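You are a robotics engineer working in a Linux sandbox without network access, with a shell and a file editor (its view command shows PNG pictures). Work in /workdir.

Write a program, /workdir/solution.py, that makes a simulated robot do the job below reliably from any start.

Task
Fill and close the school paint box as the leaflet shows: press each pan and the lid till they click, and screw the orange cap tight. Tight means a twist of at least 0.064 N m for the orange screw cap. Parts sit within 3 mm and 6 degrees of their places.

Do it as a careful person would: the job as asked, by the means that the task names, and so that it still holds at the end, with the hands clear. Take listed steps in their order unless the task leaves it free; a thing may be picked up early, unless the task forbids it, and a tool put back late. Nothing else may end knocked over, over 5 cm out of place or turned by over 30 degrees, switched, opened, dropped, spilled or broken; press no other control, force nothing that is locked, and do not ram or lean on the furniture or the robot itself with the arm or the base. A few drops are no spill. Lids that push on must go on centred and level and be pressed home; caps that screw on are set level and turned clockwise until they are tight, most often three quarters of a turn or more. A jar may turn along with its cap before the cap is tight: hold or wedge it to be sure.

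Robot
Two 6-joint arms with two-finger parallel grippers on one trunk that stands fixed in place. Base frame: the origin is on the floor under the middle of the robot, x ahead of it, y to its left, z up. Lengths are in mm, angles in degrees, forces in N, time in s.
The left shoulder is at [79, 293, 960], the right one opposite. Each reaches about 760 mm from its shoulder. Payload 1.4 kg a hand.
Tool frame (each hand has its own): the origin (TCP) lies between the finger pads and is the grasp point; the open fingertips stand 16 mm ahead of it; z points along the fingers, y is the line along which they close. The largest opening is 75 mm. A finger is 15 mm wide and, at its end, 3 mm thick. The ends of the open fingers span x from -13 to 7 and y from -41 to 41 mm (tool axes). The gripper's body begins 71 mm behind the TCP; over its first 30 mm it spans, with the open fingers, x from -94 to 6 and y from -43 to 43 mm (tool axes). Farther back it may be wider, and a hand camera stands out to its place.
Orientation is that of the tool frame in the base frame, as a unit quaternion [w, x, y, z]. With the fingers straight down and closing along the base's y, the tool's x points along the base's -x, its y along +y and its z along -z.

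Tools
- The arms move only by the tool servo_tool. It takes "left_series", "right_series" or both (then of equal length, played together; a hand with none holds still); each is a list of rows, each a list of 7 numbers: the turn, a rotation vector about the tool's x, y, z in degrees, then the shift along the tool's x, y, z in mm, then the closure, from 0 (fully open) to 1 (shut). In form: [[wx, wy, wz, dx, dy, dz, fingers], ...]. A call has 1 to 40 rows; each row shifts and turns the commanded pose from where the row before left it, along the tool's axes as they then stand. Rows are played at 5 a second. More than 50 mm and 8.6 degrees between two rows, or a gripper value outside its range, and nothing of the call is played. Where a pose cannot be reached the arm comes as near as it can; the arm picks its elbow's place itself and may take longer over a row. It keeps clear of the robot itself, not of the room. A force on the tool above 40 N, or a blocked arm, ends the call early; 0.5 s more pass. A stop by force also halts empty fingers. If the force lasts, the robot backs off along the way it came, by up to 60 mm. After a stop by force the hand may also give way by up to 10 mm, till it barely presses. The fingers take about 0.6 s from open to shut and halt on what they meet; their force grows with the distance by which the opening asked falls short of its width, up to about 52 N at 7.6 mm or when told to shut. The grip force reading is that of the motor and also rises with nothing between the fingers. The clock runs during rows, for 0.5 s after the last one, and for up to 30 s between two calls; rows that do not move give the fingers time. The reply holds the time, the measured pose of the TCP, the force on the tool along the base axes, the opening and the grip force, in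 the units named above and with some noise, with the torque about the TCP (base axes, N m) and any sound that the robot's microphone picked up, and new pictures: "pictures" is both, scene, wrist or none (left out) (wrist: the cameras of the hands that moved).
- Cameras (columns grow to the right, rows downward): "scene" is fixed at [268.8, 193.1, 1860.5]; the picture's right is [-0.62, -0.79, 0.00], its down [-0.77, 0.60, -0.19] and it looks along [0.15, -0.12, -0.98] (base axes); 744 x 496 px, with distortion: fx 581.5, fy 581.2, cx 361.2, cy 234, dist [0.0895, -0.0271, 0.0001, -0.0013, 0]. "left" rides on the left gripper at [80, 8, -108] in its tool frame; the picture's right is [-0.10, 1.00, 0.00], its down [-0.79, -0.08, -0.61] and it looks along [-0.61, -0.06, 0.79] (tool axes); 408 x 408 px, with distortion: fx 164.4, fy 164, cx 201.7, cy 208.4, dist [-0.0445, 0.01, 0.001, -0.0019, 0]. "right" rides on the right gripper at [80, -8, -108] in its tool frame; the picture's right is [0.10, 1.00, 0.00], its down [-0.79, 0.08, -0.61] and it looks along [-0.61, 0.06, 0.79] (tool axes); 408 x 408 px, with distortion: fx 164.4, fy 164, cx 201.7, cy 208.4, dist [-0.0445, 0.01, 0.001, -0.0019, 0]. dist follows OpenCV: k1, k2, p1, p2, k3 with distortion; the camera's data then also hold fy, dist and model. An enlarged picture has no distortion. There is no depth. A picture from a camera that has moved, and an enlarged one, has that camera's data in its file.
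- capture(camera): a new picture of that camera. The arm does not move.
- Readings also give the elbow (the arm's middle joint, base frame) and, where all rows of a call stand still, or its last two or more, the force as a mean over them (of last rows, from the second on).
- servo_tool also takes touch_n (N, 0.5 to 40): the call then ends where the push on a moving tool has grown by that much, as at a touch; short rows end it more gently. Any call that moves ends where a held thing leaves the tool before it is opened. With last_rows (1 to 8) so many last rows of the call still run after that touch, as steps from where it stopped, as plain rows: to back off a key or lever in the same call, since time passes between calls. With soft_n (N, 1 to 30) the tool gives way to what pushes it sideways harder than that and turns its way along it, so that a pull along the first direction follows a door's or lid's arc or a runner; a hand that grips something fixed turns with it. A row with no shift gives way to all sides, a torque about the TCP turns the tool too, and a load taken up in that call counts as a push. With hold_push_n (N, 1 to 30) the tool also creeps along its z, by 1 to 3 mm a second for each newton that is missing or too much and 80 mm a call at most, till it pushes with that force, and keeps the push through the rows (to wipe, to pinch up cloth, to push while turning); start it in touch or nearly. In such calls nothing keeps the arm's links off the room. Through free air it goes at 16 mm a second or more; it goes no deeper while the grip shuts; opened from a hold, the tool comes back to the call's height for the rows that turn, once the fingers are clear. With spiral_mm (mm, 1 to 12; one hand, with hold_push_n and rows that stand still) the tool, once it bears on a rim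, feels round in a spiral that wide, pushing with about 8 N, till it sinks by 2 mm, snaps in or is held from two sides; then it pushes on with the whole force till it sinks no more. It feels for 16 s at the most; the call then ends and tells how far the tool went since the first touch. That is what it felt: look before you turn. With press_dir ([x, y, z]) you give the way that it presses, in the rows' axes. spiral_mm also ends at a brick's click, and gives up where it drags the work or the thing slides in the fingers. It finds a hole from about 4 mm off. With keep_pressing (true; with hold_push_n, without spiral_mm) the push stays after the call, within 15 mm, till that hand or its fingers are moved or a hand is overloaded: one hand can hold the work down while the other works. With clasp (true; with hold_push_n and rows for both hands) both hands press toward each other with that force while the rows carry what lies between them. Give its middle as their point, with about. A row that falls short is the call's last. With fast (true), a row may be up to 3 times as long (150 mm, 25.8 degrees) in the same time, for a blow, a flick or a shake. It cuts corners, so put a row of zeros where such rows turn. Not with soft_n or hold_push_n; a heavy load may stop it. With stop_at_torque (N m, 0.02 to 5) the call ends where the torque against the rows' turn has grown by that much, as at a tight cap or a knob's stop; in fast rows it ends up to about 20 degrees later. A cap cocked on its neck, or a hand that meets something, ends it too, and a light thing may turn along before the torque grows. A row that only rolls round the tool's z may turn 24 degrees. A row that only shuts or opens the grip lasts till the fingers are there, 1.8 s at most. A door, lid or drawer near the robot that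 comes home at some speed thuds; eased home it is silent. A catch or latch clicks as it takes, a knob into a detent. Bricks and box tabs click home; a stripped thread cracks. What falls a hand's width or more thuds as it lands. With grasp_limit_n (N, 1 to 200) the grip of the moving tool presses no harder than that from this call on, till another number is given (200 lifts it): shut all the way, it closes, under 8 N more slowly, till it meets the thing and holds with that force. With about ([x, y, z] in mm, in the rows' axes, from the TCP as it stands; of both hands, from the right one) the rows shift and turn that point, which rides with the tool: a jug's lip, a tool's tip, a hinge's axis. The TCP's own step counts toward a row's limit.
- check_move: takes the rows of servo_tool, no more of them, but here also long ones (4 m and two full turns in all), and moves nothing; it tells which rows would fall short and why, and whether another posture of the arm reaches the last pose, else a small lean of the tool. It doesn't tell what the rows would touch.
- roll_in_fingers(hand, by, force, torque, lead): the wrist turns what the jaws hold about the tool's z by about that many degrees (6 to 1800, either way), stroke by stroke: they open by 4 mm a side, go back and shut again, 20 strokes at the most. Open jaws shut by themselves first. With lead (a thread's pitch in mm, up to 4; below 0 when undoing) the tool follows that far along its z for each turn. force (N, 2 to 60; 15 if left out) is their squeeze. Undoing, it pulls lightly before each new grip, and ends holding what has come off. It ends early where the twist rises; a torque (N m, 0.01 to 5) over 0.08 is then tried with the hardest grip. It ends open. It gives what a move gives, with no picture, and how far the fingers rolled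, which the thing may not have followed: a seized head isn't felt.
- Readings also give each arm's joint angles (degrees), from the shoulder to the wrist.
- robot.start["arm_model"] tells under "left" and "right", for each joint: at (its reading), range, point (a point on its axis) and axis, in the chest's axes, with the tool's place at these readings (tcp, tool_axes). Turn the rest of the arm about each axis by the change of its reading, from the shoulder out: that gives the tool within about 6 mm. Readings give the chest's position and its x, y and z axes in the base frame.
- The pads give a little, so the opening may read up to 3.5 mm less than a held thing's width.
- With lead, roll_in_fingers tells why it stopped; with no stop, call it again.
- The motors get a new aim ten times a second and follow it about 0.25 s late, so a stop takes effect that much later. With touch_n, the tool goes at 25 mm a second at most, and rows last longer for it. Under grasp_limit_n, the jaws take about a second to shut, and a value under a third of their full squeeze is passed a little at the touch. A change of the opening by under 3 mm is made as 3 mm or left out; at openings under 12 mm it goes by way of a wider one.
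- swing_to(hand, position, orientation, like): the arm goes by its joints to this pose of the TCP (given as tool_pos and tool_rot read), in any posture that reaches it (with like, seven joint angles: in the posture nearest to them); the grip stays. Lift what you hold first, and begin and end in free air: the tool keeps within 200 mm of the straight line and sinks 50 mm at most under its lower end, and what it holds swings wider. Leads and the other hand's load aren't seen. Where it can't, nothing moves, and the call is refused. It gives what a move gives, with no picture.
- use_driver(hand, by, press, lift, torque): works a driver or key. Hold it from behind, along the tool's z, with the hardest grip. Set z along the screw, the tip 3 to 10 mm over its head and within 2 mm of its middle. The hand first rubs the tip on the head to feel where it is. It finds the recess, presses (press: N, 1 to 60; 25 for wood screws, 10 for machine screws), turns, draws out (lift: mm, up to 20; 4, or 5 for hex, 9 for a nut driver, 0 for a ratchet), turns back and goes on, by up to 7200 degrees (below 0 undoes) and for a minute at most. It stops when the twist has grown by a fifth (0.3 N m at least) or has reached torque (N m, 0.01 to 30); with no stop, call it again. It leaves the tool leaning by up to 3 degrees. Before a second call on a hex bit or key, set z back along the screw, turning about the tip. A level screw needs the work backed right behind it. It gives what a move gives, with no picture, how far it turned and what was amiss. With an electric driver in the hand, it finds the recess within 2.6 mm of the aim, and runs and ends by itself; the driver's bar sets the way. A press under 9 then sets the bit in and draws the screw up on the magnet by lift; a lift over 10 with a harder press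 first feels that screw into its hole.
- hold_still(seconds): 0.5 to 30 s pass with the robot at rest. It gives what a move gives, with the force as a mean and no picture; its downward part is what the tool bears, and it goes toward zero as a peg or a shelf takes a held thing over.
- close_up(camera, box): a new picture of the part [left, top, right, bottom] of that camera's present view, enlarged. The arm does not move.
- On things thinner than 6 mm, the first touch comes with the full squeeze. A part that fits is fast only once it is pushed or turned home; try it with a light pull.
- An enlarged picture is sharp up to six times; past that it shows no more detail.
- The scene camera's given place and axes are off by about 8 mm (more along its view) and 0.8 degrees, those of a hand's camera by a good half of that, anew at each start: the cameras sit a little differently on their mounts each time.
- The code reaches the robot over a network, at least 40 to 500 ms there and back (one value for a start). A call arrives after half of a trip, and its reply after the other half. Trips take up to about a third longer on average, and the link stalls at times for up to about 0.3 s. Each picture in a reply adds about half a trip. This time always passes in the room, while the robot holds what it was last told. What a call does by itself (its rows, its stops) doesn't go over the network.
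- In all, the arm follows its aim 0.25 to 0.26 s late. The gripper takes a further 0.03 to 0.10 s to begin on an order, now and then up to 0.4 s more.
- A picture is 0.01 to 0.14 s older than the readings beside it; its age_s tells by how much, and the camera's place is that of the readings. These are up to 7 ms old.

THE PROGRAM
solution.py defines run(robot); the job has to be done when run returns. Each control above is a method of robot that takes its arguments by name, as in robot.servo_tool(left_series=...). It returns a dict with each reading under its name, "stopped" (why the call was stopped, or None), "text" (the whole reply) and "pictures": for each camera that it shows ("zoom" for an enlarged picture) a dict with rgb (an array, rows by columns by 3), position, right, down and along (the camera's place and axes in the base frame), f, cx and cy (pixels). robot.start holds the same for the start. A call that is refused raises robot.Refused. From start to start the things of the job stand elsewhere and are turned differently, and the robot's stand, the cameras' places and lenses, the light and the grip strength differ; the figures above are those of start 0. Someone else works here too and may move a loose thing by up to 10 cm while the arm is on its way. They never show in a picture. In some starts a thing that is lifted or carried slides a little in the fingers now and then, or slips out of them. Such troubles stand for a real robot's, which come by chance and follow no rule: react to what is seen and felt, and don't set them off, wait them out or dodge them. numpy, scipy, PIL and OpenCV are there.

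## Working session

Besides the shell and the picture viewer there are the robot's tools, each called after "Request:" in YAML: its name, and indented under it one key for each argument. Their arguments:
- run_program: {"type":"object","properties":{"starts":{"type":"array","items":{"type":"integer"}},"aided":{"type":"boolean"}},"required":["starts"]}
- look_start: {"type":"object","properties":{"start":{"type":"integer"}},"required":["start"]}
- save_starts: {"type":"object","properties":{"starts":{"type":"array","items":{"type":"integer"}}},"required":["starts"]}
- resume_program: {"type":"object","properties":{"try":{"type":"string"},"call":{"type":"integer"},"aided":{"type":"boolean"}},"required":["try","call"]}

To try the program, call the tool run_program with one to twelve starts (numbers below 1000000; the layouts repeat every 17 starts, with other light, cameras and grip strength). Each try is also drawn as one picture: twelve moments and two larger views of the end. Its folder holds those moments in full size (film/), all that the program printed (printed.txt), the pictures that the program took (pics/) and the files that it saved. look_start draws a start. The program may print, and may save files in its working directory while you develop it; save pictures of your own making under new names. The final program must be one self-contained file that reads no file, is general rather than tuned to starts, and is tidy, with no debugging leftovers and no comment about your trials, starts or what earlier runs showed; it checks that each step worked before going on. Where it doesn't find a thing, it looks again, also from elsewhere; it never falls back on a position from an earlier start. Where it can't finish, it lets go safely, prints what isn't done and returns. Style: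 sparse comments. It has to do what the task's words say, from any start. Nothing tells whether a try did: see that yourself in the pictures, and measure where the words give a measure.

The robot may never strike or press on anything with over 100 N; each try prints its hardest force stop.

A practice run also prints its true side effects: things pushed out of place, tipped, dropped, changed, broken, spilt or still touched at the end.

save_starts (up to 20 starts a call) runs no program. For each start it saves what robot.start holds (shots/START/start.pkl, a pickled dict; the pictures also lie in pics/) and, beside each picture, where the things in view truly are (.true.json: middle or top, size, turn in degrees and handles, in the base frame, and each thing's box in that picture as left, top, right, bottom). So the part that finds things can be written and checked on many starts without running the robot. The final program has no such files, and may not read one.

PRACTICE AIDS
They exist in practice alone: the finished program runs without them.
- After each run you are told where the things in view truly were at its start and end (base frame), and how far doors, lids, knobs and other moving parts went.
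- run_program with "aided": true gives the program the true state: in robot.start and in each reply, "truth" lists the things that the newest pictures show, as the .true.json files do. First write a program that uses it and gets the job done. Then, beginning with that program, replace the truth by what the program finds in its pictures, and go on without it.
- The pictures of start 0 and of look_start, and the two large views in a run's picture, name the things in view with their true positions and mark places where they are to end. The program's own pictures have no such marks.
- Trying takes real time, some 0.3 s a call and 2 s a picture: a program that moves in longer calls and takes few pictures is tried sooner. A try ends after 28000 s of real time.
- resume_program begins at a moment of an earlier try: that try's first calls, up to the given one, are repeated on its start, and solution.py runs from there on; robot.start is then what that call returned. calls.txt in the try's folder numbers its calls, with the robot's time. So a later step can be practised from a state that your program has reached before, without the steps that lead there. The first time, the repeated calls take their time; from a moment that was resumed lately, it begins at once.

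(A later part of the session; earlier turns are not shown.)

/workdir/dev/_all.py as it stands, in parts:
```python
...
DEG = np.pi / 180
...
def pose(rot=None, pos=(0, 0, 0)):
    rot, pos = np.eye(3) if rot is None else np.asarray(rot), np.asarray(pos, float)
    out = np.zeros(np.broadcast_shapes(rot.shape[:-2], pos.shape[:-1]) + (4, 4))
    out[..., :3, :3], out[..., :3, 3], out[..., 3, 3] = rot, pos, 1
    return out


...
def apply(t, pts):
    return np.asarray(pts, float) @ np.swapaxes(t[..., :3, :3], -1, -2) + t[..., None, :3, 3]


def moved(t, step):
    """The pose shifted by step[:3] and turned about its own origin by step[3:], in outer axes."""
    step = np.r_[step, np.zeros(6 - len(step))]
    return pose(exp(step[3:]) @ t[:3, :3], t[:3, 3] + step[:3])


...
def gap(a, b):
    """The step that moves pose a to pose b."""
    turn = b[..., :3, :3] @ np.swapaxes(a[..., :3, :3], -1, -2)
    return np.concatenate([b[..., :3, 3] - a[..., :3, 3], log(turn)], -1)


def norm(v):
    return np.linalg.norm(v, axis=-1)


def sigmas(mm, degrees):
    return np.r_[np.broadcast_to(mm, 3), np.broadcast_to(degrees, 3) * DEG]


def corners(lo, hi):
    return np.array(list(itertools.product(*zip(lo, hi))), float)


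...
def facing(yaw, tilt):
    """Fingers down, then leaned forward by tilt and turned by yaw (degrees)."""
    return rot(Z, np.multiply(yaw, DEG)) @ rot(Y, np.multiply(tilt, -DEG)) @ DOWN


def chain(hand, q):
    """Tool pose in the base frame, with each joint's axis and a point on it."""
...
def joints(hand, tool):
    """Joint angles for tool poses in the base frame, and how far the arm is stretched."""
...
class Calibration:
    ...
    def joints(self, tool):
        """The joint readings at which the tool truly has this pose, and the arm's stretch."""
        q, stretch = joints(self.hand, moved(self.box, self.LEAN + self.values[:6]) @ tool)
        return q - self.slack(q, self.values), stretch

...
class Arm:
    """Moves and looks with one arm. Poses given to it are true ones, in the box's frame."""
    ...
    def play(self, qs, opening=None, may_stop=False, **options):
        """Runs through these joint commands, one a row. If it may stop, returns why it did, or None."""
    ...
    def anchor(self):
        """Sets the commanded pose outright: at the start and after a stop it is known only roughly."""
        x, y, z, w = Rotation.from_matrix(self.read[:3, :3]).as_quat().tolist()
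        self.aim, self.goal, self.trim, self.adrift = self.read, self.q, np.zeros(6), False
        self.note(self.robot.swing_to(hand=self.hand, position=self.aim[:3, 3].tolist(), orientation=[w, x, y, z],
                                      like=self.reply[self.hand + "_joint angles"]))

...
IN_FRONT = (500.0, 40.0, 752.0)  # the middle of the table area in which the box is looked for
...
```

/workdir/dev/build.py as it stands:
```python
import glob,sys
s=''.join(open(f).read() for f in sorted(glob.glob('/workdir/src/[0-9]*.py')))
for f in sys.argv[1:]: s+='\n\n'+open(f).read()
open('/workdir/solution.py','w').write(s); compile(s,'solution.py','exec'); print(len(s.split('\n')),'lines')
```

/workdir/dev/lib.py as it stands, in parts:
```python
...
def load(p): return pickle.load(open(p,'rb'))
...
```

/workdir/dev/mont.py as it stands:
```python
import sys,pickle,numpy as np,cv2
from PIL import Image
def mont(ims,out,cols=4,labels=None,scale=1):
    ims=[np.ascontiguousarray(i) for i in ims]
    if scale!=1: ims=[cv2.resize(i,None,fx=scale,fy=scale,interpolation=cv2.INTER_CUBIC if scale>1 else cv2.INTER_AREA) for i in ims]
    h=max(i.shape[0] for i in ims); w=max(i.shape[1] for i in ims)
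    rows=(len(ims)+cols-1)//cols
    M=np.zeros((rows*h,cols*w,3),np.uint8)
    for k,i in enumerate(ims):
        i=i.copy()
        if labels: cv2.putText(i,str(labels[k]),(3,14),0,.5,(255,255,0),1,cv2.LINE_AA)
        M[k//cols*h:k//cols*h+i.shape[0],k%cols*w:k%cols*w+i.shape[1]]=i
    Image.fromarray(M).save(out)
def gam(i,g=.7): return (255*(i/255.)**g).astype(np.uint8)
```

```bash
cd /workdir && ls runs/022_start4 && sed -n 100,112p runs/022_start4/calls.txt | cut -c1-300; cat dev/z1d.py; cat dev/p2.py; cat dev/lay.py; cat dev/lib.py
```

```text
body.pkl
calls.txt
film
film.png
log.pkl
pics
printed.txt
solution.py
trace.txt
100 98.8 s check_move
101 99.2 s check_move
102 99.6 s check_move
103 100.0 s check_move
104 100.3 s check_move
105 100.7 s check_move
106 101.1 s check_move
107 101.5 s check_move
108 101.9 s check_move
109 102.2 s check_move
110 102.6 s check_move
111 102.9 s check_move
112 103.3 s check_move
from lib import *
B=[b for f in glob.glob('runs/022*/body.pkl') for b in load(f) if 'body' in b[3] or 'every' in b[3]]
bad=np.array(['body' in b[3] for b in B]); T=np.array([b[2] for b in B]); pts=np.array([chain(b[0],b[1])[2] for b in B])
H=apply(T,hand_points(75)); names=hand_points(75)
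F={'hand':H[...,0].min(1),'centre':pts[:,4,0],'wrist':pts[:,3,0],'body':apply(T,corners((-96,-46,-105),(8,46,-66)))[...,0].min(1),'cam':apply(T,corners((80,-20,-124),(101,20,-99)))[...,0].min(1),'mid':apply(T,[[-44,0,-90]])[:,0,0]}
for k,v in F.items():
    e=[((v<t)!=bad).sum() for t in range(100,330)]; print(k,np.argmin(e)+100,min(e),'bad max',np.sort(v[bad])[-4:],'good min',np.sort(v[~bad])[:4],'lost',(v[~bad]<v[bad].max()).sum())
import itertools
best=[]
for a,b in itertools.combinations(F,2):
    for ta in range(120,300,4):
        r=bad&(F[a]>=ta)
        tb=F[b][r].max()+1 if r.any() else 0; best.append((((F[a]<ta)|(F[b]<tb))[~bad].sum(),a,ta,b,round(tb)))
print(sorted(best)[:6],len(B),bad.sum())
from p1 import *
s=int(sys.argv[1]); name=sys.argv[2]
O=np.array(layout(s)['paint brush']['centre'])+[75,-280,-12]; box=pose(None,O); arms=[FakeArm(h,box) for h in HANDS]; fixed=furniture(box); P=parts_of(s)
for n,sh,goal in GOALS:
    if n==name: break
    P[n].pose=goal
ter=fixed.copy(); [o.cover(ter) for o in P.values() if o is not P[name]]
plan=Plan(arms,ter,sh,goal); G=plan.grasps
print('finish',np.isfinite(plan.finish).sum(1),'onward',np.isfinite(plan.onward).sum(1),len(plan.spots))
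for tag,T in (('goal',goal),('pick',P[name].pose)):
  tools=((T@pose(sh.turns))[:,None]@G.tools).reshape(-1,4,4); w=np.tile(G.widths,len(sh.turns))
  for a in arms:
    m=a.room(tools)[1]; ok=(m>-8)&(tools[:,2,2]<-.5); R={}
    for k in np.where(ok)[0]:
        pts=apply(tools[k],hand_points(w[k]+1)); c=pts[:,2]-ter.at(pts); key=(tilt(tools[k]),round(np.arctan2(-tools[k][0,1],tools[k][1,1])/DEG))
        if key not in R or min(c.min(),m[k])>min(R[key][:2]): R[key]=(round(c.min(),1),round(m[k]),hand_points(w[k]+1)[c.argmin()].round().tolist())
    print(tag,a.hand,R)
import json,glob,numpy as np
def layout(s):
    T={}
    for f in glob.glob(f'/workdir/shots/{s}/pics/*.true.json'):
        d=json.load(open(f))
        d=d if isinstance(d,list) else d.get('things',d)
        for t in d: T[t['name']]=t
    return T
if __name__=='__main__':
  for s in range(17):
    T=layout(s)
    O=np.array(T['paint brush']['centre'])+[75,-280,-12] if 'paint brush' in T else None
    print(s,'O',O,len(T))
    if O is None: O=np.zeros(3)
    print('   ',' '.join(f"{n.split()[0][:3] if 'pan' in n else n.split()[-1][:4].upper()}({c[0]:.0f},{c[1]:.0f},{c[2]:.0f}{'|%d'%t['tilt'] if t.get('tilt',0)>3 else ''})" for n,t in T.items() for c in [np.array(t['centre'])-O] if n!='paint brush'))
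import pickle,glob,sys,time,os
sys.path.insert(0,'/workdir/dev')
from mont import *
exec(compile(''.join(open(f).read() for f in sorted(glob.glob('/workdir/src/[0-9]*.py'))),'/workdir/dev/_all.py','exec'))
open('/workdir/dev/_all.py','w').write(''.join(open(f).read() for f in sorted(glob.glob('/workdir/src/[0-9]*.py'))))
np.set_printoptions(precision=2,suppress=True,linewidth=200)
def rtool(r,h):
    q=r[h+'_tool_rot']; return pose(Rotation.from_quat([*q[1:],q[0]]).as_matrix(),r[h+'_tool_pos'])
def pcam(p):
    return pose(Rotation.from_matrix(np.array([p['right'],p['down'],p['along']]).T).as_matrix(),p['position'])
def load(p): return pickle.load(open(p,'rb'))
def draw(view,edges,scale=2,col=(255,0,0),im=None,g=.7):
    if im is None:
        im=gam(view.rgb.clip(0,255),g); im[view.clear<.5]=(im[view.clear<.5]*.7+[0,30,0]).astype('u1')
        im=cv2.resize(im,None,fx=scale,fy=scale,interpolation=cv2.INTER_CUBIC)
    if edges is not None:
      pts=edges.points if hasattr(edges,'points') else edges
      for u in view.pixels(pts)[0]:
        if abs(u).max()<5000: cv2.circle(im,tuple((((u+.5)*scale-.5)*16).round().astype(int).tolist()),16,col,-1,cv2.LINE_AA,4)
    return im
def dg(s): return np.r_[s[:3],s[3:]/DEG]
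def lview(l,block=True):
    if 'rgb' not in l: l['rgb']=cv2.imdecode(l['jpg'],1)[...,::-1 if l.get('bgr') else 1].copy()
    v=View(dict(rgb=l['rgb'],f=l['f'],cx=l['centre'][0]+.5,cy=l['centre'][1]+.5),l['cam']); v.tool=l['tool']; v.opening=l['opening']; v.raw=l['rgb']
    if block: v.block_fingers(l['tool'],l['opening'])
    return v
```

```bash
cd /workdir && cat dev/p1.py; python dev/z1d.py; python dev/lay.py; grep -v check_move runs/022_start4/calls.txt | sed -n 200,206p | cut -c1-300; ls runs/022_start4/pics | head -3; du -sh runs; df -h /workdir | tail -1
```

```text
from lib import *
from lay import layout
from multiprocessing import Pool
cv2.setNumThreads(1)
class FakeArm(Arm):
    def __init__(s,hand,box): s.hand=hand; s.cal=Calibration(hand,box,np.eye(4))
GOALS=[(s.name.split()[0] if s.shape is PAN else s.shape.name,s.shape,s.goal) for s in STEPS]
def parts_of(s):
    R=[r for r in load('dev/r10.pkl') if r[0]==s]; P={}
    for _,name,p,t,r,c,dt in R:
        if r and (t or r[0]=='cap'):
            sh={x.name:x for x in SKETCHES}[r[0]]; T=r[2].copy(); T[2,3]-=.7; P[name.split()[0] if sh is PAN else sh.name]=Part(sh,T)
    if s==7: P['cap']=Part(CAP,pose(rot(Y,39*DEG),(129,-29,3)))
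    P['brush']=Part(BRUSH,pose(rot(X,-np.pi/2),(-75,280,12.4)))
    l={12:((65,376,14),(-5.7,-4,0)),2:((82,368,19),(3,-2,151)),3:((57,304,17.7),(0,0,169)),4:((90,358,15),(-3,0,-86)),7:((80,366,15),(-3,0,-96)),10:((100,390,15),(0,0,-170))}.get(s,((41,285,17.7),(0,0,0)))
    P['lid']=Part(LID,pose(rot(Z,l[1][2]*DEG),l[0])); return P
def tilt(T): return round(np.arccos(-T[2,2])/DEG)
def work(s):
    O=np.array(layout(s)['paint brush']['centre'])+[75,-280,-12]; box=pose(None,O); arms=[FakeArm(h,box) for h in HANDS]; fixed=furniture(box); P=parts_of(s); out=f'{s} {O[:2]}: '; t0=time.time(); n=0; el=0
    for name,sh,goal in GOALS:
        p=P[name]; out+=f'| {name[:3]} '
        for step in range(5):
            ter=fixed.copy(); [o.cover(ter) for o in P.values() if o is not p]; n+=1
            plan=Plan(arms,ter,sh,goal)
            try: a,T,k=plan.first_grasp(p.pose)
            except Failure: out+='FAIL '; p.pose=goal; break
            G=plan.grasps; H=inv(G.tools[k]); c1,T1=plan.to_goal(a,H,G.widths[k]); c2,T2=plan.to_spot(a,H,G.widths[k]); el=max(el,a.room(T@G.tools[k])[0][2]/DEG)
            out+=f'{a.hand[0]}{G.widths[k]:.0f}:{tilt(T@G.tools[k])}>'
            if c1<=c2: out+=f'G{tilt(T1@G.tools[k])}({plan.cost:.1f}) '; p.pose=goal; break
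            out+=f'{tilt(T2@G.tools[k])}({plan.cost:.1f}) '; f=settling(sh,T2[2,:3])[0]; R=RESTS[f::6]; R=R[np.einsum('ij,rij->r',T2[:3,:3],R).argmax()]; p.pose=pose(R,(*T2[:2,3],sh.half[f%3]))
    return out+f' n={n} t={time.time()-t0:.0f} elbow {el:.0f}'
if __name__=='__main__':
    for sh in (PAN,WELL,CAP,BRUSH,ERASER,DABBER,LID):
        t=time.time(); G=grasps_of(sh); print(sh.name,len(G.tools),len(G.grasp),round(time.time()-t,1),end='; ')
    with Pool(2) as pool:
        for o in pool.imap(work,map(int,sys.argv[1:])): print(o)
hand 149 47 bad max [158.47 159.68 162.08 165.61] good min [72.59 89.76 90.49 98.79] lost 76
centre 228 43 bad max [249.76 262.47 272.22 273.18] good min [176.41 181.56 183.25 189.51] lost 110
wrist 226 46 bad max [253.72 254.64 263.48 264.84] good min [172.66 174.54 174.82 180.35] lost 108
body 173 45 bad max [216.66 219.7  220.54 222.36] good min [122.33 141.48 150.62 154.81] lost 123
cam 141 92 bad max [305.88 310.47 311.06 323.83] good min [72.59 89.76 90.49 98.79] lost 310
mid 232 44 bad max [275.19 278.64 279.55 282.83] good min [183.02 213.97 215.59 216.27] lost 111
[(np.int64(59), 'body', 180, 'cam', 157), (np.int64(62), 'hand', 160, 'mid', 235), (np.int64(64), 'hand', 160, 'body', 179), (np.int64(65), 'body', 184, 'cam', 157), (np.int64(66), 'cam', 160, 'mid', 242), (np.int64(69), 'body', 188, 'cam', 157)] 600 125
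0 O [575.  90. 752.] 16
    DABB(-77,441,1|90) ERAS(-145,371,7) WELL(-142,226,12) whi(-183,-194,-5) yel(-148,-314,7) ora(35,-377,7) red(94,-236,7) pin(-62,-325,7) pur(-16,-398,7) blu(-183,-401,-5) tea(103,-348,7) gre(-51,-200,7) bro(33,-197,7) gre(-182,-246,-1|90) bla(0,-292,7)
1 O [526. 140. 752.] 16
    DABB(-127,430,3|32) ERAS(-151,-3,7) WELL(-136,267,12) whi(-35,-412,7) yel(-91,-184,7) ora(69,-249,7) red(55,-409,7) pin(101,-410,7) pur(-179,-295,-5) blu(-83,-266,7) tea(-29,-208,7) gre(-179,-397,-1|90) bro(24,-197,7) gre(14,-318,7) bla(-185,-221,-5)
2 O [576.  40. 752.] 16
    DABB(-77,407,9) ERAS(-152,318,7) WELL(-132,219,12) whi(-11,-413,7) yel(95,-253,7) ora(73,-427,2|30) red(72,-185,7) pin(94,-363,7) pur(-138,-294,7) blu(-135,-212,7) tea(3,-334,7) gre(-185,-348,-5) bro(-70,-264,7) gre(-188,-251,-5) bla(-127,-422,4|37)
3 O [576. -10. 752.] 16
    DABB(-174,302,2|29) ERAS(-93,433,2|19) WELL(120,57,12) whi(6,-178,7) yel(-17,-269,7) ora(67,-376,7) red(-147,-187,7) pin(-177,-313,-5) pur(54,-204,7) blu(54,-275,7) tea(105,-302,7) gre(-100,-217,7) bro(-57,-256,7) gre(-153,-366,7) bla(-51,-179,7)
4 O [476. -10. 752.] 16
    DABB(-79,439,1|90) ERAS(-13,215,7) WELL(-217,223,0|180) whi(-145,-269,7) yel(-99,-272,7) ora(11,-326,7) red(35,-258,7) pin(-188,-400,-5) pur(-110,-179,7) blu(13,-193,7) tea(-8,-413,7) gre(-164,-353,4|52) bro(85,-414,7) gre(-55,-192,7) bla(-173,-182,-5)
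5 O [426.  90. 752.] 16
    DABB(-132,137,9) ERAS(-119,63,7) WELL(-175,200,6|23) whi(-188,-233,-5) yel(-63,-326,7) ora(71,-189,7) red(-16,-185,7) pin(8,-313,7) pur(74,-253,7) blu(-189,-290,-5) tea(-85,-413,7) gre(-142,-274,7) bro(-185,-345,-5) gre(-120,-341,7) bla(-24,-380,7)
6 O [576.  90. 752.] 16
    DABB(-150,424,6|26) ERAS(-116,135,7) WELL(-115,282,12) whi(-51,-382,7) yel(-110,-389,7) ora(73,-331,7) red(10,-176,7) pin(-53,-240,7) pur(-4,-308,7) blu(3,-228,7) tea(-154,-325,7) gre(-94,-186,7) bro(86,-192,7) gre(74,-256,7) bla(-152,-247,7)
7 O [525.  90. 752.] 16
    DABB(7,184,9) ERAS(-134,410,7) WELL(-175,176,6|25) whi(-128,-438,-1|90) yel(-63,-362,7) ora(-137,-210,7) red(21,-198,7) pin(-42,-304,7) pur(69,-299,7) blu(-59,-215,7) tea(39,-345,7) gre(17,-290,7) bro(-15,-398,7) gre(-151,-300,7) bla(-185,-354,-5)
8 O [525.  40. 752.] 16
    DABB(-121,424,6|27) ERAS(-148,197,7) WELL(-118,48,12) whi(11,-386,7) yel(-170,-301,-5) ora(73,-283,7) red(-15,-185,7) pin(98,-375,7) pur(3,-260,7) blu(-93,-286,7) tea(32,-306,7) gre(-182,-241,-5) bro(83,-219,7) gre(-174,-386,-5) bla(-115,-202,7)
9 O [526. -10. 752.] 16
    DABB(-142,401,9) ERAS(54,167,7) WELL(-145,299,12) whi(-8,-411,7) yel(-174,-178,-5) ora(81,-262,7) red(-175,-405,-5) pin(47,-340,7) pur(-80,-206,7) blu(-89,-316,7) tea(-5,-360,7) gre(21,-244,7) bro(99,-186,7) gre(-28,-255,7) bla(-188,-320,-5)
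10 O [526. 140. 752.] 16
    DABB(-164,403,6|31) ERAS(-161,269,6|32) WELL(-138,-21,12) whi(-28,-410,7) yel(33,-275,7) ora(105,-195,7) red(-179,-296,-5) pin(64,-400,7) pur(76,-317,7) blu(-178,-175,-5) tea(30,-330,7) gre(-68,-179,7) bro(2,-200,7) gre(-49,-336,7) bla(-155,-358,7)
11 O [575.  90. 752.] 16
    DABB(-164,354,6|28) ERAS(-149,236,7) WELL(-104,167,12) whi(94,-455,-5|180) yel(-67,-307,7) ora(-67,-382,7) red(-165,-244,2|34) pin(77,-318,7) pur(-69,-212,7) blu(-18,-192,7) tea(-177,-397,-1|90) gre(-181,-193,-5) bro(27,-230,7) gre(11,-330,7) bla(-148,-322,7)
12 O [575.  90. 752.] 16
    DABB(-92,435,3|22) ERAS(-126,350,7) WELL(-222,-69,5|137) whi(76,-273,7) yel(-188,-378,-5) ora(-117,-175,7) red(-185,-181,-5) pin(-77,-320,7) pur(-18,-270,7) blu(-42,-205,7) tea(19,-383,7) gre(-144,-316,7) bro(47,-204,7) gre(-93,-261,7) bla(89,-372,7)
13 O [526. -60. 752.] 16
    DABB(-154,400,9) ERAS(-148,215,7) WELL(115,102,12) whi(-142,-267,7) yel(-184,-191,-5) ora(72,-217,7) red(-25,-396,7) pin(63,-426,3|36) pur(-176,-392,-5) blu(19,-317,7) tea(71,-282,7) gre(58,-373,7) bro(-75,-178,7) gre(-147,-322,7) bla(-42,-311,7)
14 O [575.  40. 752.] 16
    DABB(-133,422,6|39) ERAS(-133,255,7) WELL(-202,343,0|180) whi(96,-287,7) yel(-174,-257,-1|90) ora(-179,-315,-1|90) red(53,-413,7) pin(-38,-321,7) pur(-186,-383,-5) blu(44,-310,7) tea(74,-234,7) gre(-33,-179,7) bro(5,-426,2|27) gre(18,-196,7) bla(-113,-295,7)
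15 O [426. -10. 752.] 16
    DABB(-134,386,9) ERAS(-153,176,7) WELL(-154,117,12) whi(-166,-398,3|34) yel(-63,-319,7) ora(95,-227,7) red(-64,-263,7) pin(65,-414,7) pur(-82,-386,7) blu(48,-242,7) tea(104,-309,7) gre(-148,-264,7) bro(28,-177,7) gre(29,-359,7) bla(-172,-339,-5)
16 O [475.  90. 752.] 16
    DABB(-171,372,4|20) ERAS(-125,433,2|18) WELL(-114,238,12) whi(-52,-330,7) yel(103,-360,7) ora(-10,-179,7) red(-137,-176,7) pin(2,-327,7) pur(-74,-190,7) blu(-181,-389,-5) tea(55,-388,7) gre(102,-421,5|38) bro(40,-198,7) gre(-94,-408,7) bla(-152,-336,7)
320 407.5 s servo_tool
321 407.9 s close_up
322 408.5 s close_up
323 409.9 s servo_tool
324 410.3 s close_up
325 410.9 s close_up
326 412.5 s servo_tool
000_left.json
000_left.png
000_right.json
1.6G	runs
/dev/vda        252G  3.4G   78G   5% /
```

```bash
cd /workdir && cat > dev/z6.py <<'E'
from lib import *
B=[b for f in glob.glob('runs/022*/body.pkl') for b in load(f) if 'body' in b[3] or 'every' in b[3]]
bad=np.array(['body' in b[3] for b in B]); T=np.array([b[2] for b in B]); pts=np.array([chain(b[0],b[1])[2] for b in B])
print([b[3] for b in B if 'body' in b[3]][:2])
G={'body':apply(T,corners((-96,-46,-105),(8,46,-66))),'cam':apply(T,corners((80,-20,-124),(101,20,-99))),'centre':pts[:,4:5],'wrist':pts[:,3:4],'tcp':T[:,None,:3,3],'mid':apply(T,[[-44,0,-90]])}
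res=[]
for a in (0,40,80,120):
  for b in (0,40,80,120,160,200,260,999):
    F={k:norm(np.maximum(abs(v[...,:2])-(a,b),0)).min(1) for k,v in G.items()}
    for k1,k2 in itertools.combinations(F,2):
        for ta in range(20,330,4):
            r=bad&(F[k1]>=ta); tb=F[k2][r].max()+1 if r.any() else 0
            res.append((int(((F[k1]<ta)|(F[k2]<tb))[~bad].sum()),a,b,k1,ta,k2,round(tb)))
for r in sorted(res)[:12]: print(r)
E
python dev/z6.py
```

```text
["left hand would fall short: row 3, 4 (row 3: the arm would meet the robot's body; short by 20.0 mm and 12.0 degrees; no clear posture reaches the last pose from here)", "left hand would fall short: row 4 (row 4: the arm would meet the robot's body; short by 10.0 mm and 4.0 degrees; no clear posture reaches the last pose from here; it does with the tool turned by [4.0, 14.0, -1.0] degrees about the base axes)"]
(58, 0, 200, 'body', 180, 'cam', 157)
(59, 0, 260, 'body', 180, 'cam', 157)
(59, 0, 999, 'body', 180, 'cam', 157)
(59, 40, 260, 'body', 140, 'cam', 117)
(59, 40, 999, 'body', 140, 'cam', 117)
(59, 80, 260, 'body', 100, 'cam', 77)
(59, 80, 999, 'body', 100, 'cam', 77)
(59, 120, 260, 'body', 60, 'cam', 37)
(59, 120, 999, 'body', 60, 'cam', 37)
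(61, 40, 200, 'body', 140, 'cam', 118)
(64, 0, 200, 'body', 184, 'cam', 157)
(65, 0, 200, 'cam', 160, 'mid', 242)
```

```bash
cd /workdir && cat > dev/z7.py <<'E'
def run(robot):
    np.set_printoptions(precision=2,suppress=True,linewidth=200)
    for hand,p in (("left",(540,120,860)),("right",(400,-150,860))):
        arm=Arm(robot,hand,pose(None,IN_FRONT)); arm.anchor()
        q=joints(hand,pose(facing(0,10),p))[0]
        arm.play(arm.q+np.linspace(0,1,10)[1:,None]*(q-arm.q)); R=[]
        for s in (1,-1):
            arm.play([q+s*2.5*DEG]*2+[q+s*1.5*DEG,q+s*.7*DEG,q,q]); R.append((arm.q-q)/DEG)
        arm.play([q]*10); creep=(arm.q-q)/DEG-R[1]
        print(hand[0],'band',(R[0]-R[1])/2,'sag',(R[0]+R[1])/2,'creep',creep)
        E=[]
        for s in (1,-1):
            arm.play([q+s*(-1)**k*a*DEG for k,a in enumerate((1.6,1.2,.9,.7,.5,.35,.2,.1)) for _ in (0,1)]+[q,q]); E.append((arm.q-q)/DEG-(R[0]+R[1])/2)
        print('  dither',*E)
        E=[]
        for d in (0,.1,-.1):
            c=q+d*DEG; arm.play([c+1.5*DEG]*2+[c+.7*DEG,c,c]); E.append((arm.q-c)/DEG-R[0])
        print('  tap',*E)
E
python dev/build.py dev/z7.py
```

```text
1962 lines
```

Request:
run_program:
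  starts: [2,4,9]
  aided: true

```text
start 2: the program ran to its end; ended at 48 s after 20 calls; force stops 0; side effects: none; picture: runs/023_start2/film.png
truly, at the start (base frame, mm): paint brush middle [501.0, 320.0, 764.0], turned -90.0 degrees; yellow dabber middle [499.0, 447.0, 761.0], turned 114.0 degrees; green eraser middle [424.0, 358.0, 759.0], turned 86.0 degrees; square water well middle [444.0, 259.0, 764.0], turned -54.0 degrees; white paint pan middle [565.0, -373.0, 759.0], turned -141.0 degrees; yellow paint pan middle [671.0, -213.0, 759.0], turned -154.0 degrees; orange paint pan middle [649.0, -387.0, 754.0], turned 2.0 degrees; red paint pan middle [648.0, -145.0, 759.0], turned -33.0 degrees; pink paint pan middle [670.0, -323.0, 759.0], turned -52.0 degrees; purple paint pan middle [438.0, -254.0, 759.0], turned -29.0 degrees; blue paint pan middle [441.0, -172.0, 759.0], turned -18.0 degrees; teal paint pan middle [579.0, -294.0, 759.0], turned 16.0 degrees; green paint pan middle [391.0, -308.0, 747.0], turned -121.0 degrees; brown paint pan middle [506.0, -224.0, 759.0], turned -131.0 degrees; grey paint pan middle [388.0, -211.0, 747.0], turned 32.0 degrees; black paint pan middle [449.0, -382.0, 756.0], turned -42.0 degrees
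truly, at the end (base frame, mm): paint brush middle [501.0, 320.0, 764.0], turned -90.0 degrees; yellow dabber middle [499.0, 447.0, 761.0], turned 114.0 degrees; green eraser middle [424.0, 358.0, 759.0], turned 86.0 degrees; square water well middle [444.0, 259.0, 764.0], turned -54.0 degrees; white paint pan middle [565.0, -373.0, 759.0], turned -141.0 degrees; yellow paint pan middle [671.0, -213.0, 759.0], turned -154.0 degrees; orange paint pan middle [649.0, -387.0, 754.0], turned 2.0 degrees; red paint pan middle [648.0, -145.0, 759.0], turned -33.0 degrees; pink paint pan middle [670.0, -323.0, 759.0], turned -52.0 degrees; purple paint pan middle [438.0, -254.0, 759.0], turned -29.0 degrees; blue paint pan middle [441.0, -172.0, 759.0], turned -18.0 degrees; teal paint pan middle [579.0, -294.0, 759.0], turned 16.0 degrees; green paint pan middle [391.0, -308.0, 747.0], turned -121.0 degrees; brown paint pan middle [506.0, -224.0, 759.0], turned -131.0 degrees; grey paint pan middle [388.0, -211.0, 747.0], turned 32.0 degrees; black paint pan middle [449.0, -382.0, 756.0], turned -42.0 degrees
l band [-0.01 -0.85  1.26 -0.64  0.22 -0.09] sag [ 0.08  0.59 -1.83  0.57 -0.02  0.1 ] creep [ 0.01  0.63 -0.51  0.72 -0.06 -0.02]
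  dither [ 0.    0.54  0.28  0.37  0.07 -0.14] [ 0.01  1.13 -0.77  1.18  0.04  0.08]
  tap [ 0.04  2.83 -3.47  2.43  0.19  0.11] [-0.06 -1.77  5.79 -2.41  0.05  0.01] [-0.09  0.85 -1.33  0.58  0.22 -0.19]
r band [0.17 0.1  0.07 0.03 0.13 0.07] sag [ 0.02 -0.02  0.37  0.    0.08  0.04] creep [ 0.02 -0.1   0.12 -0.13 -0.05  0.01]
  dither [-0.15 -0.1  -0.37  0.12 -0.08  0.07] [-0.06  0.28 -0.47  0.22 -0.06  0.16]
  tap [-0.26  0.36 -0.54  0.38  0.11 -0.02] [-0.05  0.4  -0.57  0.34 -0.03 -0.03] [-0.09  0.33 -0.35  0.14 -0.06 -0.11]

start 4: the program ran to its end; ended at 52 s after 20 calls; force stops 0; side effects: none; picture: runs/023_start4/film.png
truly, at the start (base frame, mm): paint brush middle [401.0, 270.0, 764.0], turned -90.0 degrees; yellow dabber middle [397.0, 429.0, 753.0], turned 159.0 degrees; green eraser middle [463.0, 205.0, 759.0], turned 124.0 degrees; square water well middle [259.0, 213.0, 752.0], turned 169.0 degrees; white paint pan middle [331.0, -279.0, 759.0], turned -14.0 degrees; yellow paint pan middle [377.0, -282.0, 759.0], turned 40.0 degrees; orange paint pan middle [487.0, -336.0, 759.0], turned 138.0 degrees; red paint pan middle [511.0, -268.0, 759.0], turned 135.0 degrees; pink paint pan middle [288.0, -410.0, 747.0], turned 122.0 degrees; purple paint pan middle [366.0, -189.0, 759.0], turned -70.0 degrees; blue paint pan middle [489.0, -203.0, 759.0], turned 13.0 degrees; teal paint pan middle [468.0, -423.0, 759.0], turned 149.0 degrees; green paint pan middle [312.0, -363.0, 756.0], turned 101.0 degrees; brown paint pan middle [561.0, -424.0, 759.0], turned 75.0 degrees; grey paint pan middle [421.0, -202.0, 759.0], turned 12.0 degrees; black paint pan middle [303.0, -192.0, 747.0], turned 162.0 degrees
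truly, at the end (base frame, mm): paint brush middle [401.0, 270.0, 764.0], turned -90.0 degrees; yellow dabber middle [397.0, 429.0, 753.0], turned 159.0 degrees; green eraser middle [463.0, 205.0, 759.0], turned 124.0 degrees; square water well middle [259.0, 213.0, 752.0], turned 169.0 degrees; white paint pan middle [331.0, -279.0, 759.0], turned -14.0 degrees; yellow paint pan middle [377.0, -282.0, 759.0], turned 40.0 degrees; orange paint pan middle [487.0, -336.0, 759.0], turned 138.0 degrees; red paint pan middle [511.0, -268.0, 759.0], turned 135.0 degrees; pink paint pan middle [288.0, -410.0, 747.0], turned 122.0 degrees; purple paint pan middle [366.0, -189.0, 759.0], turned -70.0 degrees; blue paint pan middle [489.0, -203.0, 759.0], turned 13.0 degrees; teal paint pan middle [468.0, -423.0, 759.0], turned 149.0 degrees; green paint pan middle [312.0, -363.0, 756.0], turned 101.0 degrees; brown paint pan middle [561.0, -424.0, 759.0], turned 75.0 degrees; grey paint pan middle [421.0, -202.0, 759.0], turned 12.0 degrees; black paint pan middle [303.0, -192.0, 747.0], turned 162.0 degrees
l band [ 0.06 -0.62  1.34 -0.75  0.25  0.02] sag [ 0.07 -0.05  0.57 -0.34 -0.21  0.1 ] creep [-0.05  0.88 -1.43  0.81  0.04 -0.06]
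  dither [ 0.03 -0.06  0.89 -0.32  0.06 -0.03] [-0.06  0.85 -2.55  1.27  0.15  0.14]
  tap [-0.1   0.53 -0.41  0.47  0.28  0.02] [-0.    1.65 -3.6   1.98  0.14 -0.11] [ 0.09 -0.46  1.31 -0.58  0.01 -0.15]
r band [0.1  0.28 0.07 0.06 0.06 0.4 ] sag [-0.04  0.22 -0.25  0.18  0.14 -0.08] creep [0. 0. 0. 0. 0. 0.]
  dither [ 0.05 -0.26  0.34 -0.17 -0.24  0.08] [ 0.06 -0.14  0.26 -0.05 -0.04 -0.  ]
  tap [-0.11 -0.27  0.16  0.05  0.14 -0.33] [ 0.02 -0.26  0.54 -0.17  0.08 -0.3 ] [-0.06  0.07  0.19  0.06  0.04 -0.41]

start 9: the program ran to its end; ended at 51 s after 20 calls; force stops 0; side effects: none; picture: runs/023_start9/film.png
truly, at the start (base frame, mm): paint brush middle [451.0, 270.0, 764.0], turned -90.0 degrees; yellow dabber middle [384.0, 391.0, 761.0], turned -119.0 degrees; green eraser middle [580.0, 157.0, 759.0], turned 76.0 degrees; square water well middle [381.0, 289.0, 764.0], turned 21.0 degrees; white paint pan middle [518.0, -421.0, 759.0], turned 11.0 degrees; yellow paint pan middle [352.0, -188.0, 747.0], turned -33.0 degrees; orange paint pan middle [607.0, -272.0, 759.0], turned -134.0 degrees; red paint pan middle [351.0, -415.0, 747.0], turned 17.0 degrees; pink paint pan middle [573.0, -350.0, 759.0], turned -114.0 degrees; purple paint pan middle [446.0, -216.0, 759.0], turned 89.0 degrees; blue paint pan middle [437.0, -326.0, 759.0], turned -180.0 degrees; teal paint pan middle [521.0, -370.0, 759.0], turned 6.0 degrees; green paint pan middle [547.0, -254.0, 759.0], turned 17.0 degrees; brown paint pan middle [625.0, -196.0, 759.0], turned -5.0 degrees; grey paint pan middle [498.0, -265.0, 759.0], turned -91.0 degrees; black paint pan middle [338.0, -330.0, 747.0], turned -35.0 degrees
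truly, at the end (base frame, mm): paint brush middle [451.0, 270.0, 764.0], turned -90.0 degrees; yellow dabber middle [384.0, 391.0, 761.0], turned -119.0 degrees; green eraser middle [580.0, 157.0, 759.0], turned 76.0 degrees; square water well middle [381.0, 289.0, 764.0], turned 21.0 degrees; white paint pan middle [518.0, -421.0, 759.0], turned 11.0 degrees; yellow paint pan middle [352.0, -188.0, 747.0], turned -33.0 degrees; orange paint pan middle [607.0, -272.0, 759.0], turned -134.0 degrees; red paint pan middle [351.0, -415.0, 747.0], turned 17.0 degrees; pink paint pan middle [573.0, -350.0, 759.0], turned -114.0 degrees; purple paint pan middle [446.0, -216.0, 759.0], turned 89.0 degrees; blue paint pan middle [437.0, -326.0, 759.0], turned -180.0 degrees; teal paint pan middle [521.0, -370.0, 759.0], turned 6.0 degrees; green paint pan middle [547.0, -254.0, 759.0], turned 17.0 degrees; brown paint pan middle [625.0, -196.0, 759.0], turned -5.0 degrees; grey paint pan middle [498.0, -265.0, 759.0], turned -91.0 degrees; black paint pan middle [338.0, -330.0, 747.0], turned -35.0 degrees
l band [ 0.11  1.01 -1.42  0.85  0.01  0.04] sag [-0.05 -0.09 -0.04 -0.03  0.02 -0.22] creep [ 0.01 -0.18  0.38 -0.2  -0.    0.01]
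  dither [ 0.19 -0.91  2.83 -1.34  0.08  0.  ] [ 0.01 -0.62  0.92 -0.6   0.03  0.2 ]
  tap [ 0.06 -0.88  1.27 -0.5   0.03  0.06] [-0.04 -0.96  1.57 -0.73  0.42  0.11] [ 0.09 -1.13  1.21 -0.62  0.15  0.23]
r band [ 0.02 -0.05  0.3  -0.16  0.22  0.04] sag [-0.07  0.1   0.12 -0.04  0.04 -0.18] creep [ 0.01  0.   -0.02  0.03 -0.    0.01]
  dither [ 0.08 -0.09 -0.25  0.18 -0.04  0.3 ] [-0.02 -0.05 -0.32  0.36  0.17  0.22]
  tap [ 0.21  0.44 -0.42  0.3  -0.16  0.32] [ 0.03  0.27 -0.5   0.37  0.06  0.06] [ 0.08  0.46 -0.66  0.5   0.1   0.08]
```

```bash
cd /workdir && cat > dev/z7.py <<'E'
def run(robot):
    np.set_printoptions(precision=2,suppress=True,linewidth=200); rng=np.random.default_rng(0)
    for hand,p,t in (("left",(520,120,800),22),("right",(430,-150,800),5)):
        arm=Arm(robot,hand,pose(None,IN_FRONT)); arm.anchor(); T0=pose(facing(0,t),p)
        q,st=joints(hand,T0); arm.play(arm.q+np.linspace(0,1,10)[1:,None]*(q-arm.q)); print(hand,st)
        J=lambda T:joints(hand,T)[0]
        for name,hs,ds in (('plain',[0,0],None),('fastV',[12,12,6,0,0],None),('slowV',[12,12,9,6.5,4.5,3,2,1,.4,0,0],None),
                           ('slowVS',[12,12,12,11,9,6.5,4.5,3,2,1,.4,0,0],[1,1,.6,.35,.2,.1,.05,0,0,0,0,0,0]),
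                           ('linVS',[12,12,10.5,9,7.5,6,4.5,3,1.5,0,0],[1,1,.8,.6,.4,.25,.12,.05,0,0,0])):
            E=[]
            for k in range(7):
                T=moved(T0,np.r_[rng.normal(0,1,2),0,rng.normal(0,.4*DEG,3)]); qs=J(pose(T[:3,:3],T[:3,3]+np.outer(hs,Z)))
                if ds: qs=qs+np.outer(ds,np.sign(qs[0]-qs[-1]+.05*DEG))*np.array([.7,.3,.5,.7,1,1.2])*DEG
                arm.play(qs); E.append(gap(T,arm.read)/sigmas(1,1))
            print(' ',name,'mean',np.mean(E,0),'std',np.std(E,0,ddof=1))
E
python dev/build.py dev/z7.py
```

```text
1959 lines
```

Request:
run_program:
  starts: [2,4]
  aided: true

```text
start 2: the program ran to its end; ended at 167 s after 74 calls; force stops 0; side effects: none; picture: runs/024_start2/film.png
truly, at the start (base frame, mm): paint brush middle [501.0, 320.0, 764.0], turned -90.0 degrees; yellow dabber middle [499.0, 447.0, 761.0], turned 114.0 degrees; green eraser middle [424.0, 358.0, 759.0], turned 86.0 degrees; square water well middle [444.0, 259.0, 764.0], turned -54.0 degrees; white paint pan middle [565.0, -373.0, 759.0], turned -141.0 degrees; yellow paint pan middle [671.0, -213.0, 759.0], turned -154.0 degrees; orange paint pan middle [649.0, -387.0, 754.0], turned 2.0 degrees; red paint pan middle [648.0, -145.0, 759.0], turned -33.0 degrees; pink paint pan middle [670.0, -323.0, 759.0], turned -52.0 degrees; purple paint pan middle [438.0, -254.0, 759.0], turned -29.0 degrees; blue paint pan middle [441.0, -172.0, 759.0], turned -18.0 degrees; teal paint pan middle [579.0, -294.0, 759.0], turned 16.0 degrees; green paint pan middle [391.0, -308.0, 747.0], turned -121.0 degrees; brown paint pan middle [506.0, -224.0, 759.0], turned -131.0 degrees; grey paint pan middle [388.0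, -211.0, 747.0], turned 32.0 degrees; black paint pan middle [449.0, -382.0, 756.0], turned -42.0 degrees
truly, at the end (base frame, mm): paint brush middle [501.0, 320.0, 764.0], turned -90.0 degrees; yellow dabber middle [499.0, 447.0, 761.0], turned 114.0 degrees; green eraser middle [424.0, 358.0, 759.0], turned 86.0 degrees; square water well middle [444.0, 259.0, 764.0], turned -54.0 degrees; white paint pan middle [565.0, -373.0, 759.0], turned -141.0 degrees; yellow paint pan middle [671.0, -213.0, 759.0], turned -154.0 degrees; orange paint pan middle [649.0, -387.0, 754.0], turned 2.0 degrees; red paint pan middle [648.0, -145.0, 759.0], turned -33.0 degrees; pink paint pan middle [670.0, -323.0, 759.0], turned -52.0 degrees; purple paint pan middle [438.0, -254.0, 759.0], turned -29.0 degrees; blue paint pan middle [441.0, -172.0, 759.0], turned -18.0 degrees; teal paint pan middle [579.0, -294.0, 759.0], turned 16.0 degrees; green paint pan middle [391.0, -308.0, 747.0], turned -121.0 degrees; brown paint pan middle [506.0, -224.0, 759.0], turned -131.0 degrees; grey paint pan middle [388.0, -211.0, 747.0], turned 32.0 degrees; black paint pan middle [449.0, -382.0, 756.0], turned -42.0 degrees
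left 435.50675059549576
  plain mean [ 0.37  0.65  1.13 -0.08 -0.02  0.09] std [0.77 0.63 1.41 0.17 0.21 0.12]
  fastV mean [ 2.14 -1.18  3.87 -0.18 -0.31 -0.07] std [0.5  0.76 0.45 0.16 0.18 0.19]
  slowV mean [ 0.59 -0.66  1.94 -0.07 -0.09 -0.09] std [0.54 0.49 0.51 0.12 0.16 0.12]
  slowVS mean [ 0.93  0.81  1.84  0.06 -0.17 -0.07] std [0.52 0.51 0.82 0.11 0.17 0.16]
  linVS mean [ 1.07  0.55  2.67  0.1  -0.27 -0.03] std [0.38 0.69 0.75 0.11 0.12 0.18]
right 409.1015279730637
  plain mean [ 0.31 -1.51 -0.07  0.07  0.02  0.06] std [0.76 0.44 1.1  0.22 0.13 0.16]
  fastV mean [ 1.3   0.5   2.76  0.11 -0.4   0.06] std [0.93 0.46 0.71 0.2  0.08 0.15]
  slowV mean [ 0.04  0.1   1.61  0.14 -0.12 -0.03] std [0.41 0.54 0.77 0.14 0.11 0.09]
  slowVS mean [-0.38  1.68  1.94  0.31 -0.03 -0.01] std [0.56 0.38 0.89 0.12 0.15 0.16]
  linVS mean [ 0.67  2.47  1.97  0.47 -0.18  0.08] std [0.45 0.46 0.82 0.12 0.11 0.14]

start 4: the program ran to its end; ended at 187 s after 74 calls; force stops 0; side effects: none; picture: runs/024_start4/film.png
truly, at the start (base frame, mm): paint brush middle [401.0, 270.0, 764.0], turned -90.0 degrees; yellow dabber middle [397.0, 429.0, 753.0], turned 159.0 degrees; green eraser middle [463.0, 205.0, 759.0], turned 124.0 degrees; square water well middle [259.0, 213.0, 752.0], turned 169.0 degrees; white paint pan middle [331.0, -279.0, 759.0], turned -14.0 degrees; yellow paint pan middle [377.0, -282.0, 759.0], turned 40.0 degrees; orange paint pan middle [487.0, -336.0, 759.0], turned 138.0 degrees; red paint pan middle [511.0, -268.0, 759.0], turned 135.0 degrees; pink paint pan middle [288.0, -410.0, 747.0], turned 122.0 degrees; purple paint pan middle [366.0, -189.0, 759.0], turned -70.0 degrees; blue paint pan middle [489.0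, -203.0, 759.0], turned 13.0 degrees; teal paint pan middle [468.0, -423.0, 759.0], turned 149.0 degrees; green paint pan middle [312.0, -363.0, 756.0], turned 101.0 degrees; brown paint pan middle [561.0, -424.0, 759.0], turned 75.0 degrees; grey paint pan middle [421.0, -202.0, 759.0], turned 12.0 degrees; black paint pan middle [303.0, -192.0, 747.0], turned 162.0 degrees
truly, at the end (base frame, mm): paint brush middle [401.0, 270.0, 764.0], turned -90.0 degrees; yellow dabber middle [397.0, 429.0, 753.0], turned 159.0 degrees; green eraser middle [463.0, 205.0, 759.0], turned 124.0 degrees; square water well middle [259.0, 213.0, 752.0], turned 169.0 degrees; white paint pan middle [331.0, -279.0, 759.0], turned -14.0 degrees; yellow paint pan middle [377.0, -282.0, 759.0], turned 40.0 degrees; orange paint pan middle [487.0, -336.0, 759.0], turned 138.0 degrees; red paint pan middle [511.0, -268.0, 759.0], turned 135.0 degrees; pink paint pan middle [288.0, -410.0, 747.0], turned 122.0 degrees; purple paint pan middle [366.0, -189.0, 759.0], turned -70.0 degrees; blue paint pan middle [489.0, -203.0, 759.0], turned 13.0 degrees; teal paint pan middle [468.0, -423.0, 759.0], turned 149.0 degrees; green paint pan middle [312.0, -363.0, 756.0], turned 101.0 degrees; brown paint pan middle [561.0, -424.0, 759.0], turned 75.0 degrees; grey paint pan middle [421.0, -202.0, 759.0], turned 12.0 degrees; black paint pan middle [303.0, -192.0, 747.0], turned 162.0 degrees
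left 435.50675059549576
  plain mean [-0.38  0.37  0.09 -0.02 -0.06  0.04] std [1.   0.52 1.19 0.19 0.24 0.11]
  fastV mean [ 1.29  0.08  3.47 -0.18 -0.34  0.13] std [0.58 0.33 0.55 0.13 0.19 0.1 ]
  slowV mean [ 0.43  0.2   2.26 -0.04 -0.18  0.  ] std [0.3  0.16 0.65 0.16 0.11 0.16]
  slowVS mean [ 1.09  0.68  2.14  0.09 -0.21 -0.06] std [0.44 0.42 0.8  0.13 0.11 0.14]
  linVS mean [ 0.59  0.55  1.79  0.1  -0.22  0.05] std [0.3  0.42 0.77 0.18 0.17 0.08]
right 409.1015279730637
  plain mean [-0.49  0.02  0.16  0.04  0.07  0.01] std [0.82 0.32 1.35 0.12 0.28 0.12]
  fastV mean [ 1.13  0.23  2.47  0.04 -0.4   0.01] std [0.86 0.28 0.75 0.1  0.11 0.17]
  slowV mean [ 0.89  0.01  2.16  0.07 -0.28 -0.05] std [0.33 0.37 0.64 0.08 0.15 0.18]
  slowVS mean [ 0.59  1.65  2.27  0.25 -0.13 -0.05] std [0.42 0.19 0.51 0.08 0.13 0.11]
  linVS mean [ 0.63  1.8   1.54  0.3  -0.13  0.01] std [0.38 0.39 0.81 0.14 0.13 0.19]
```

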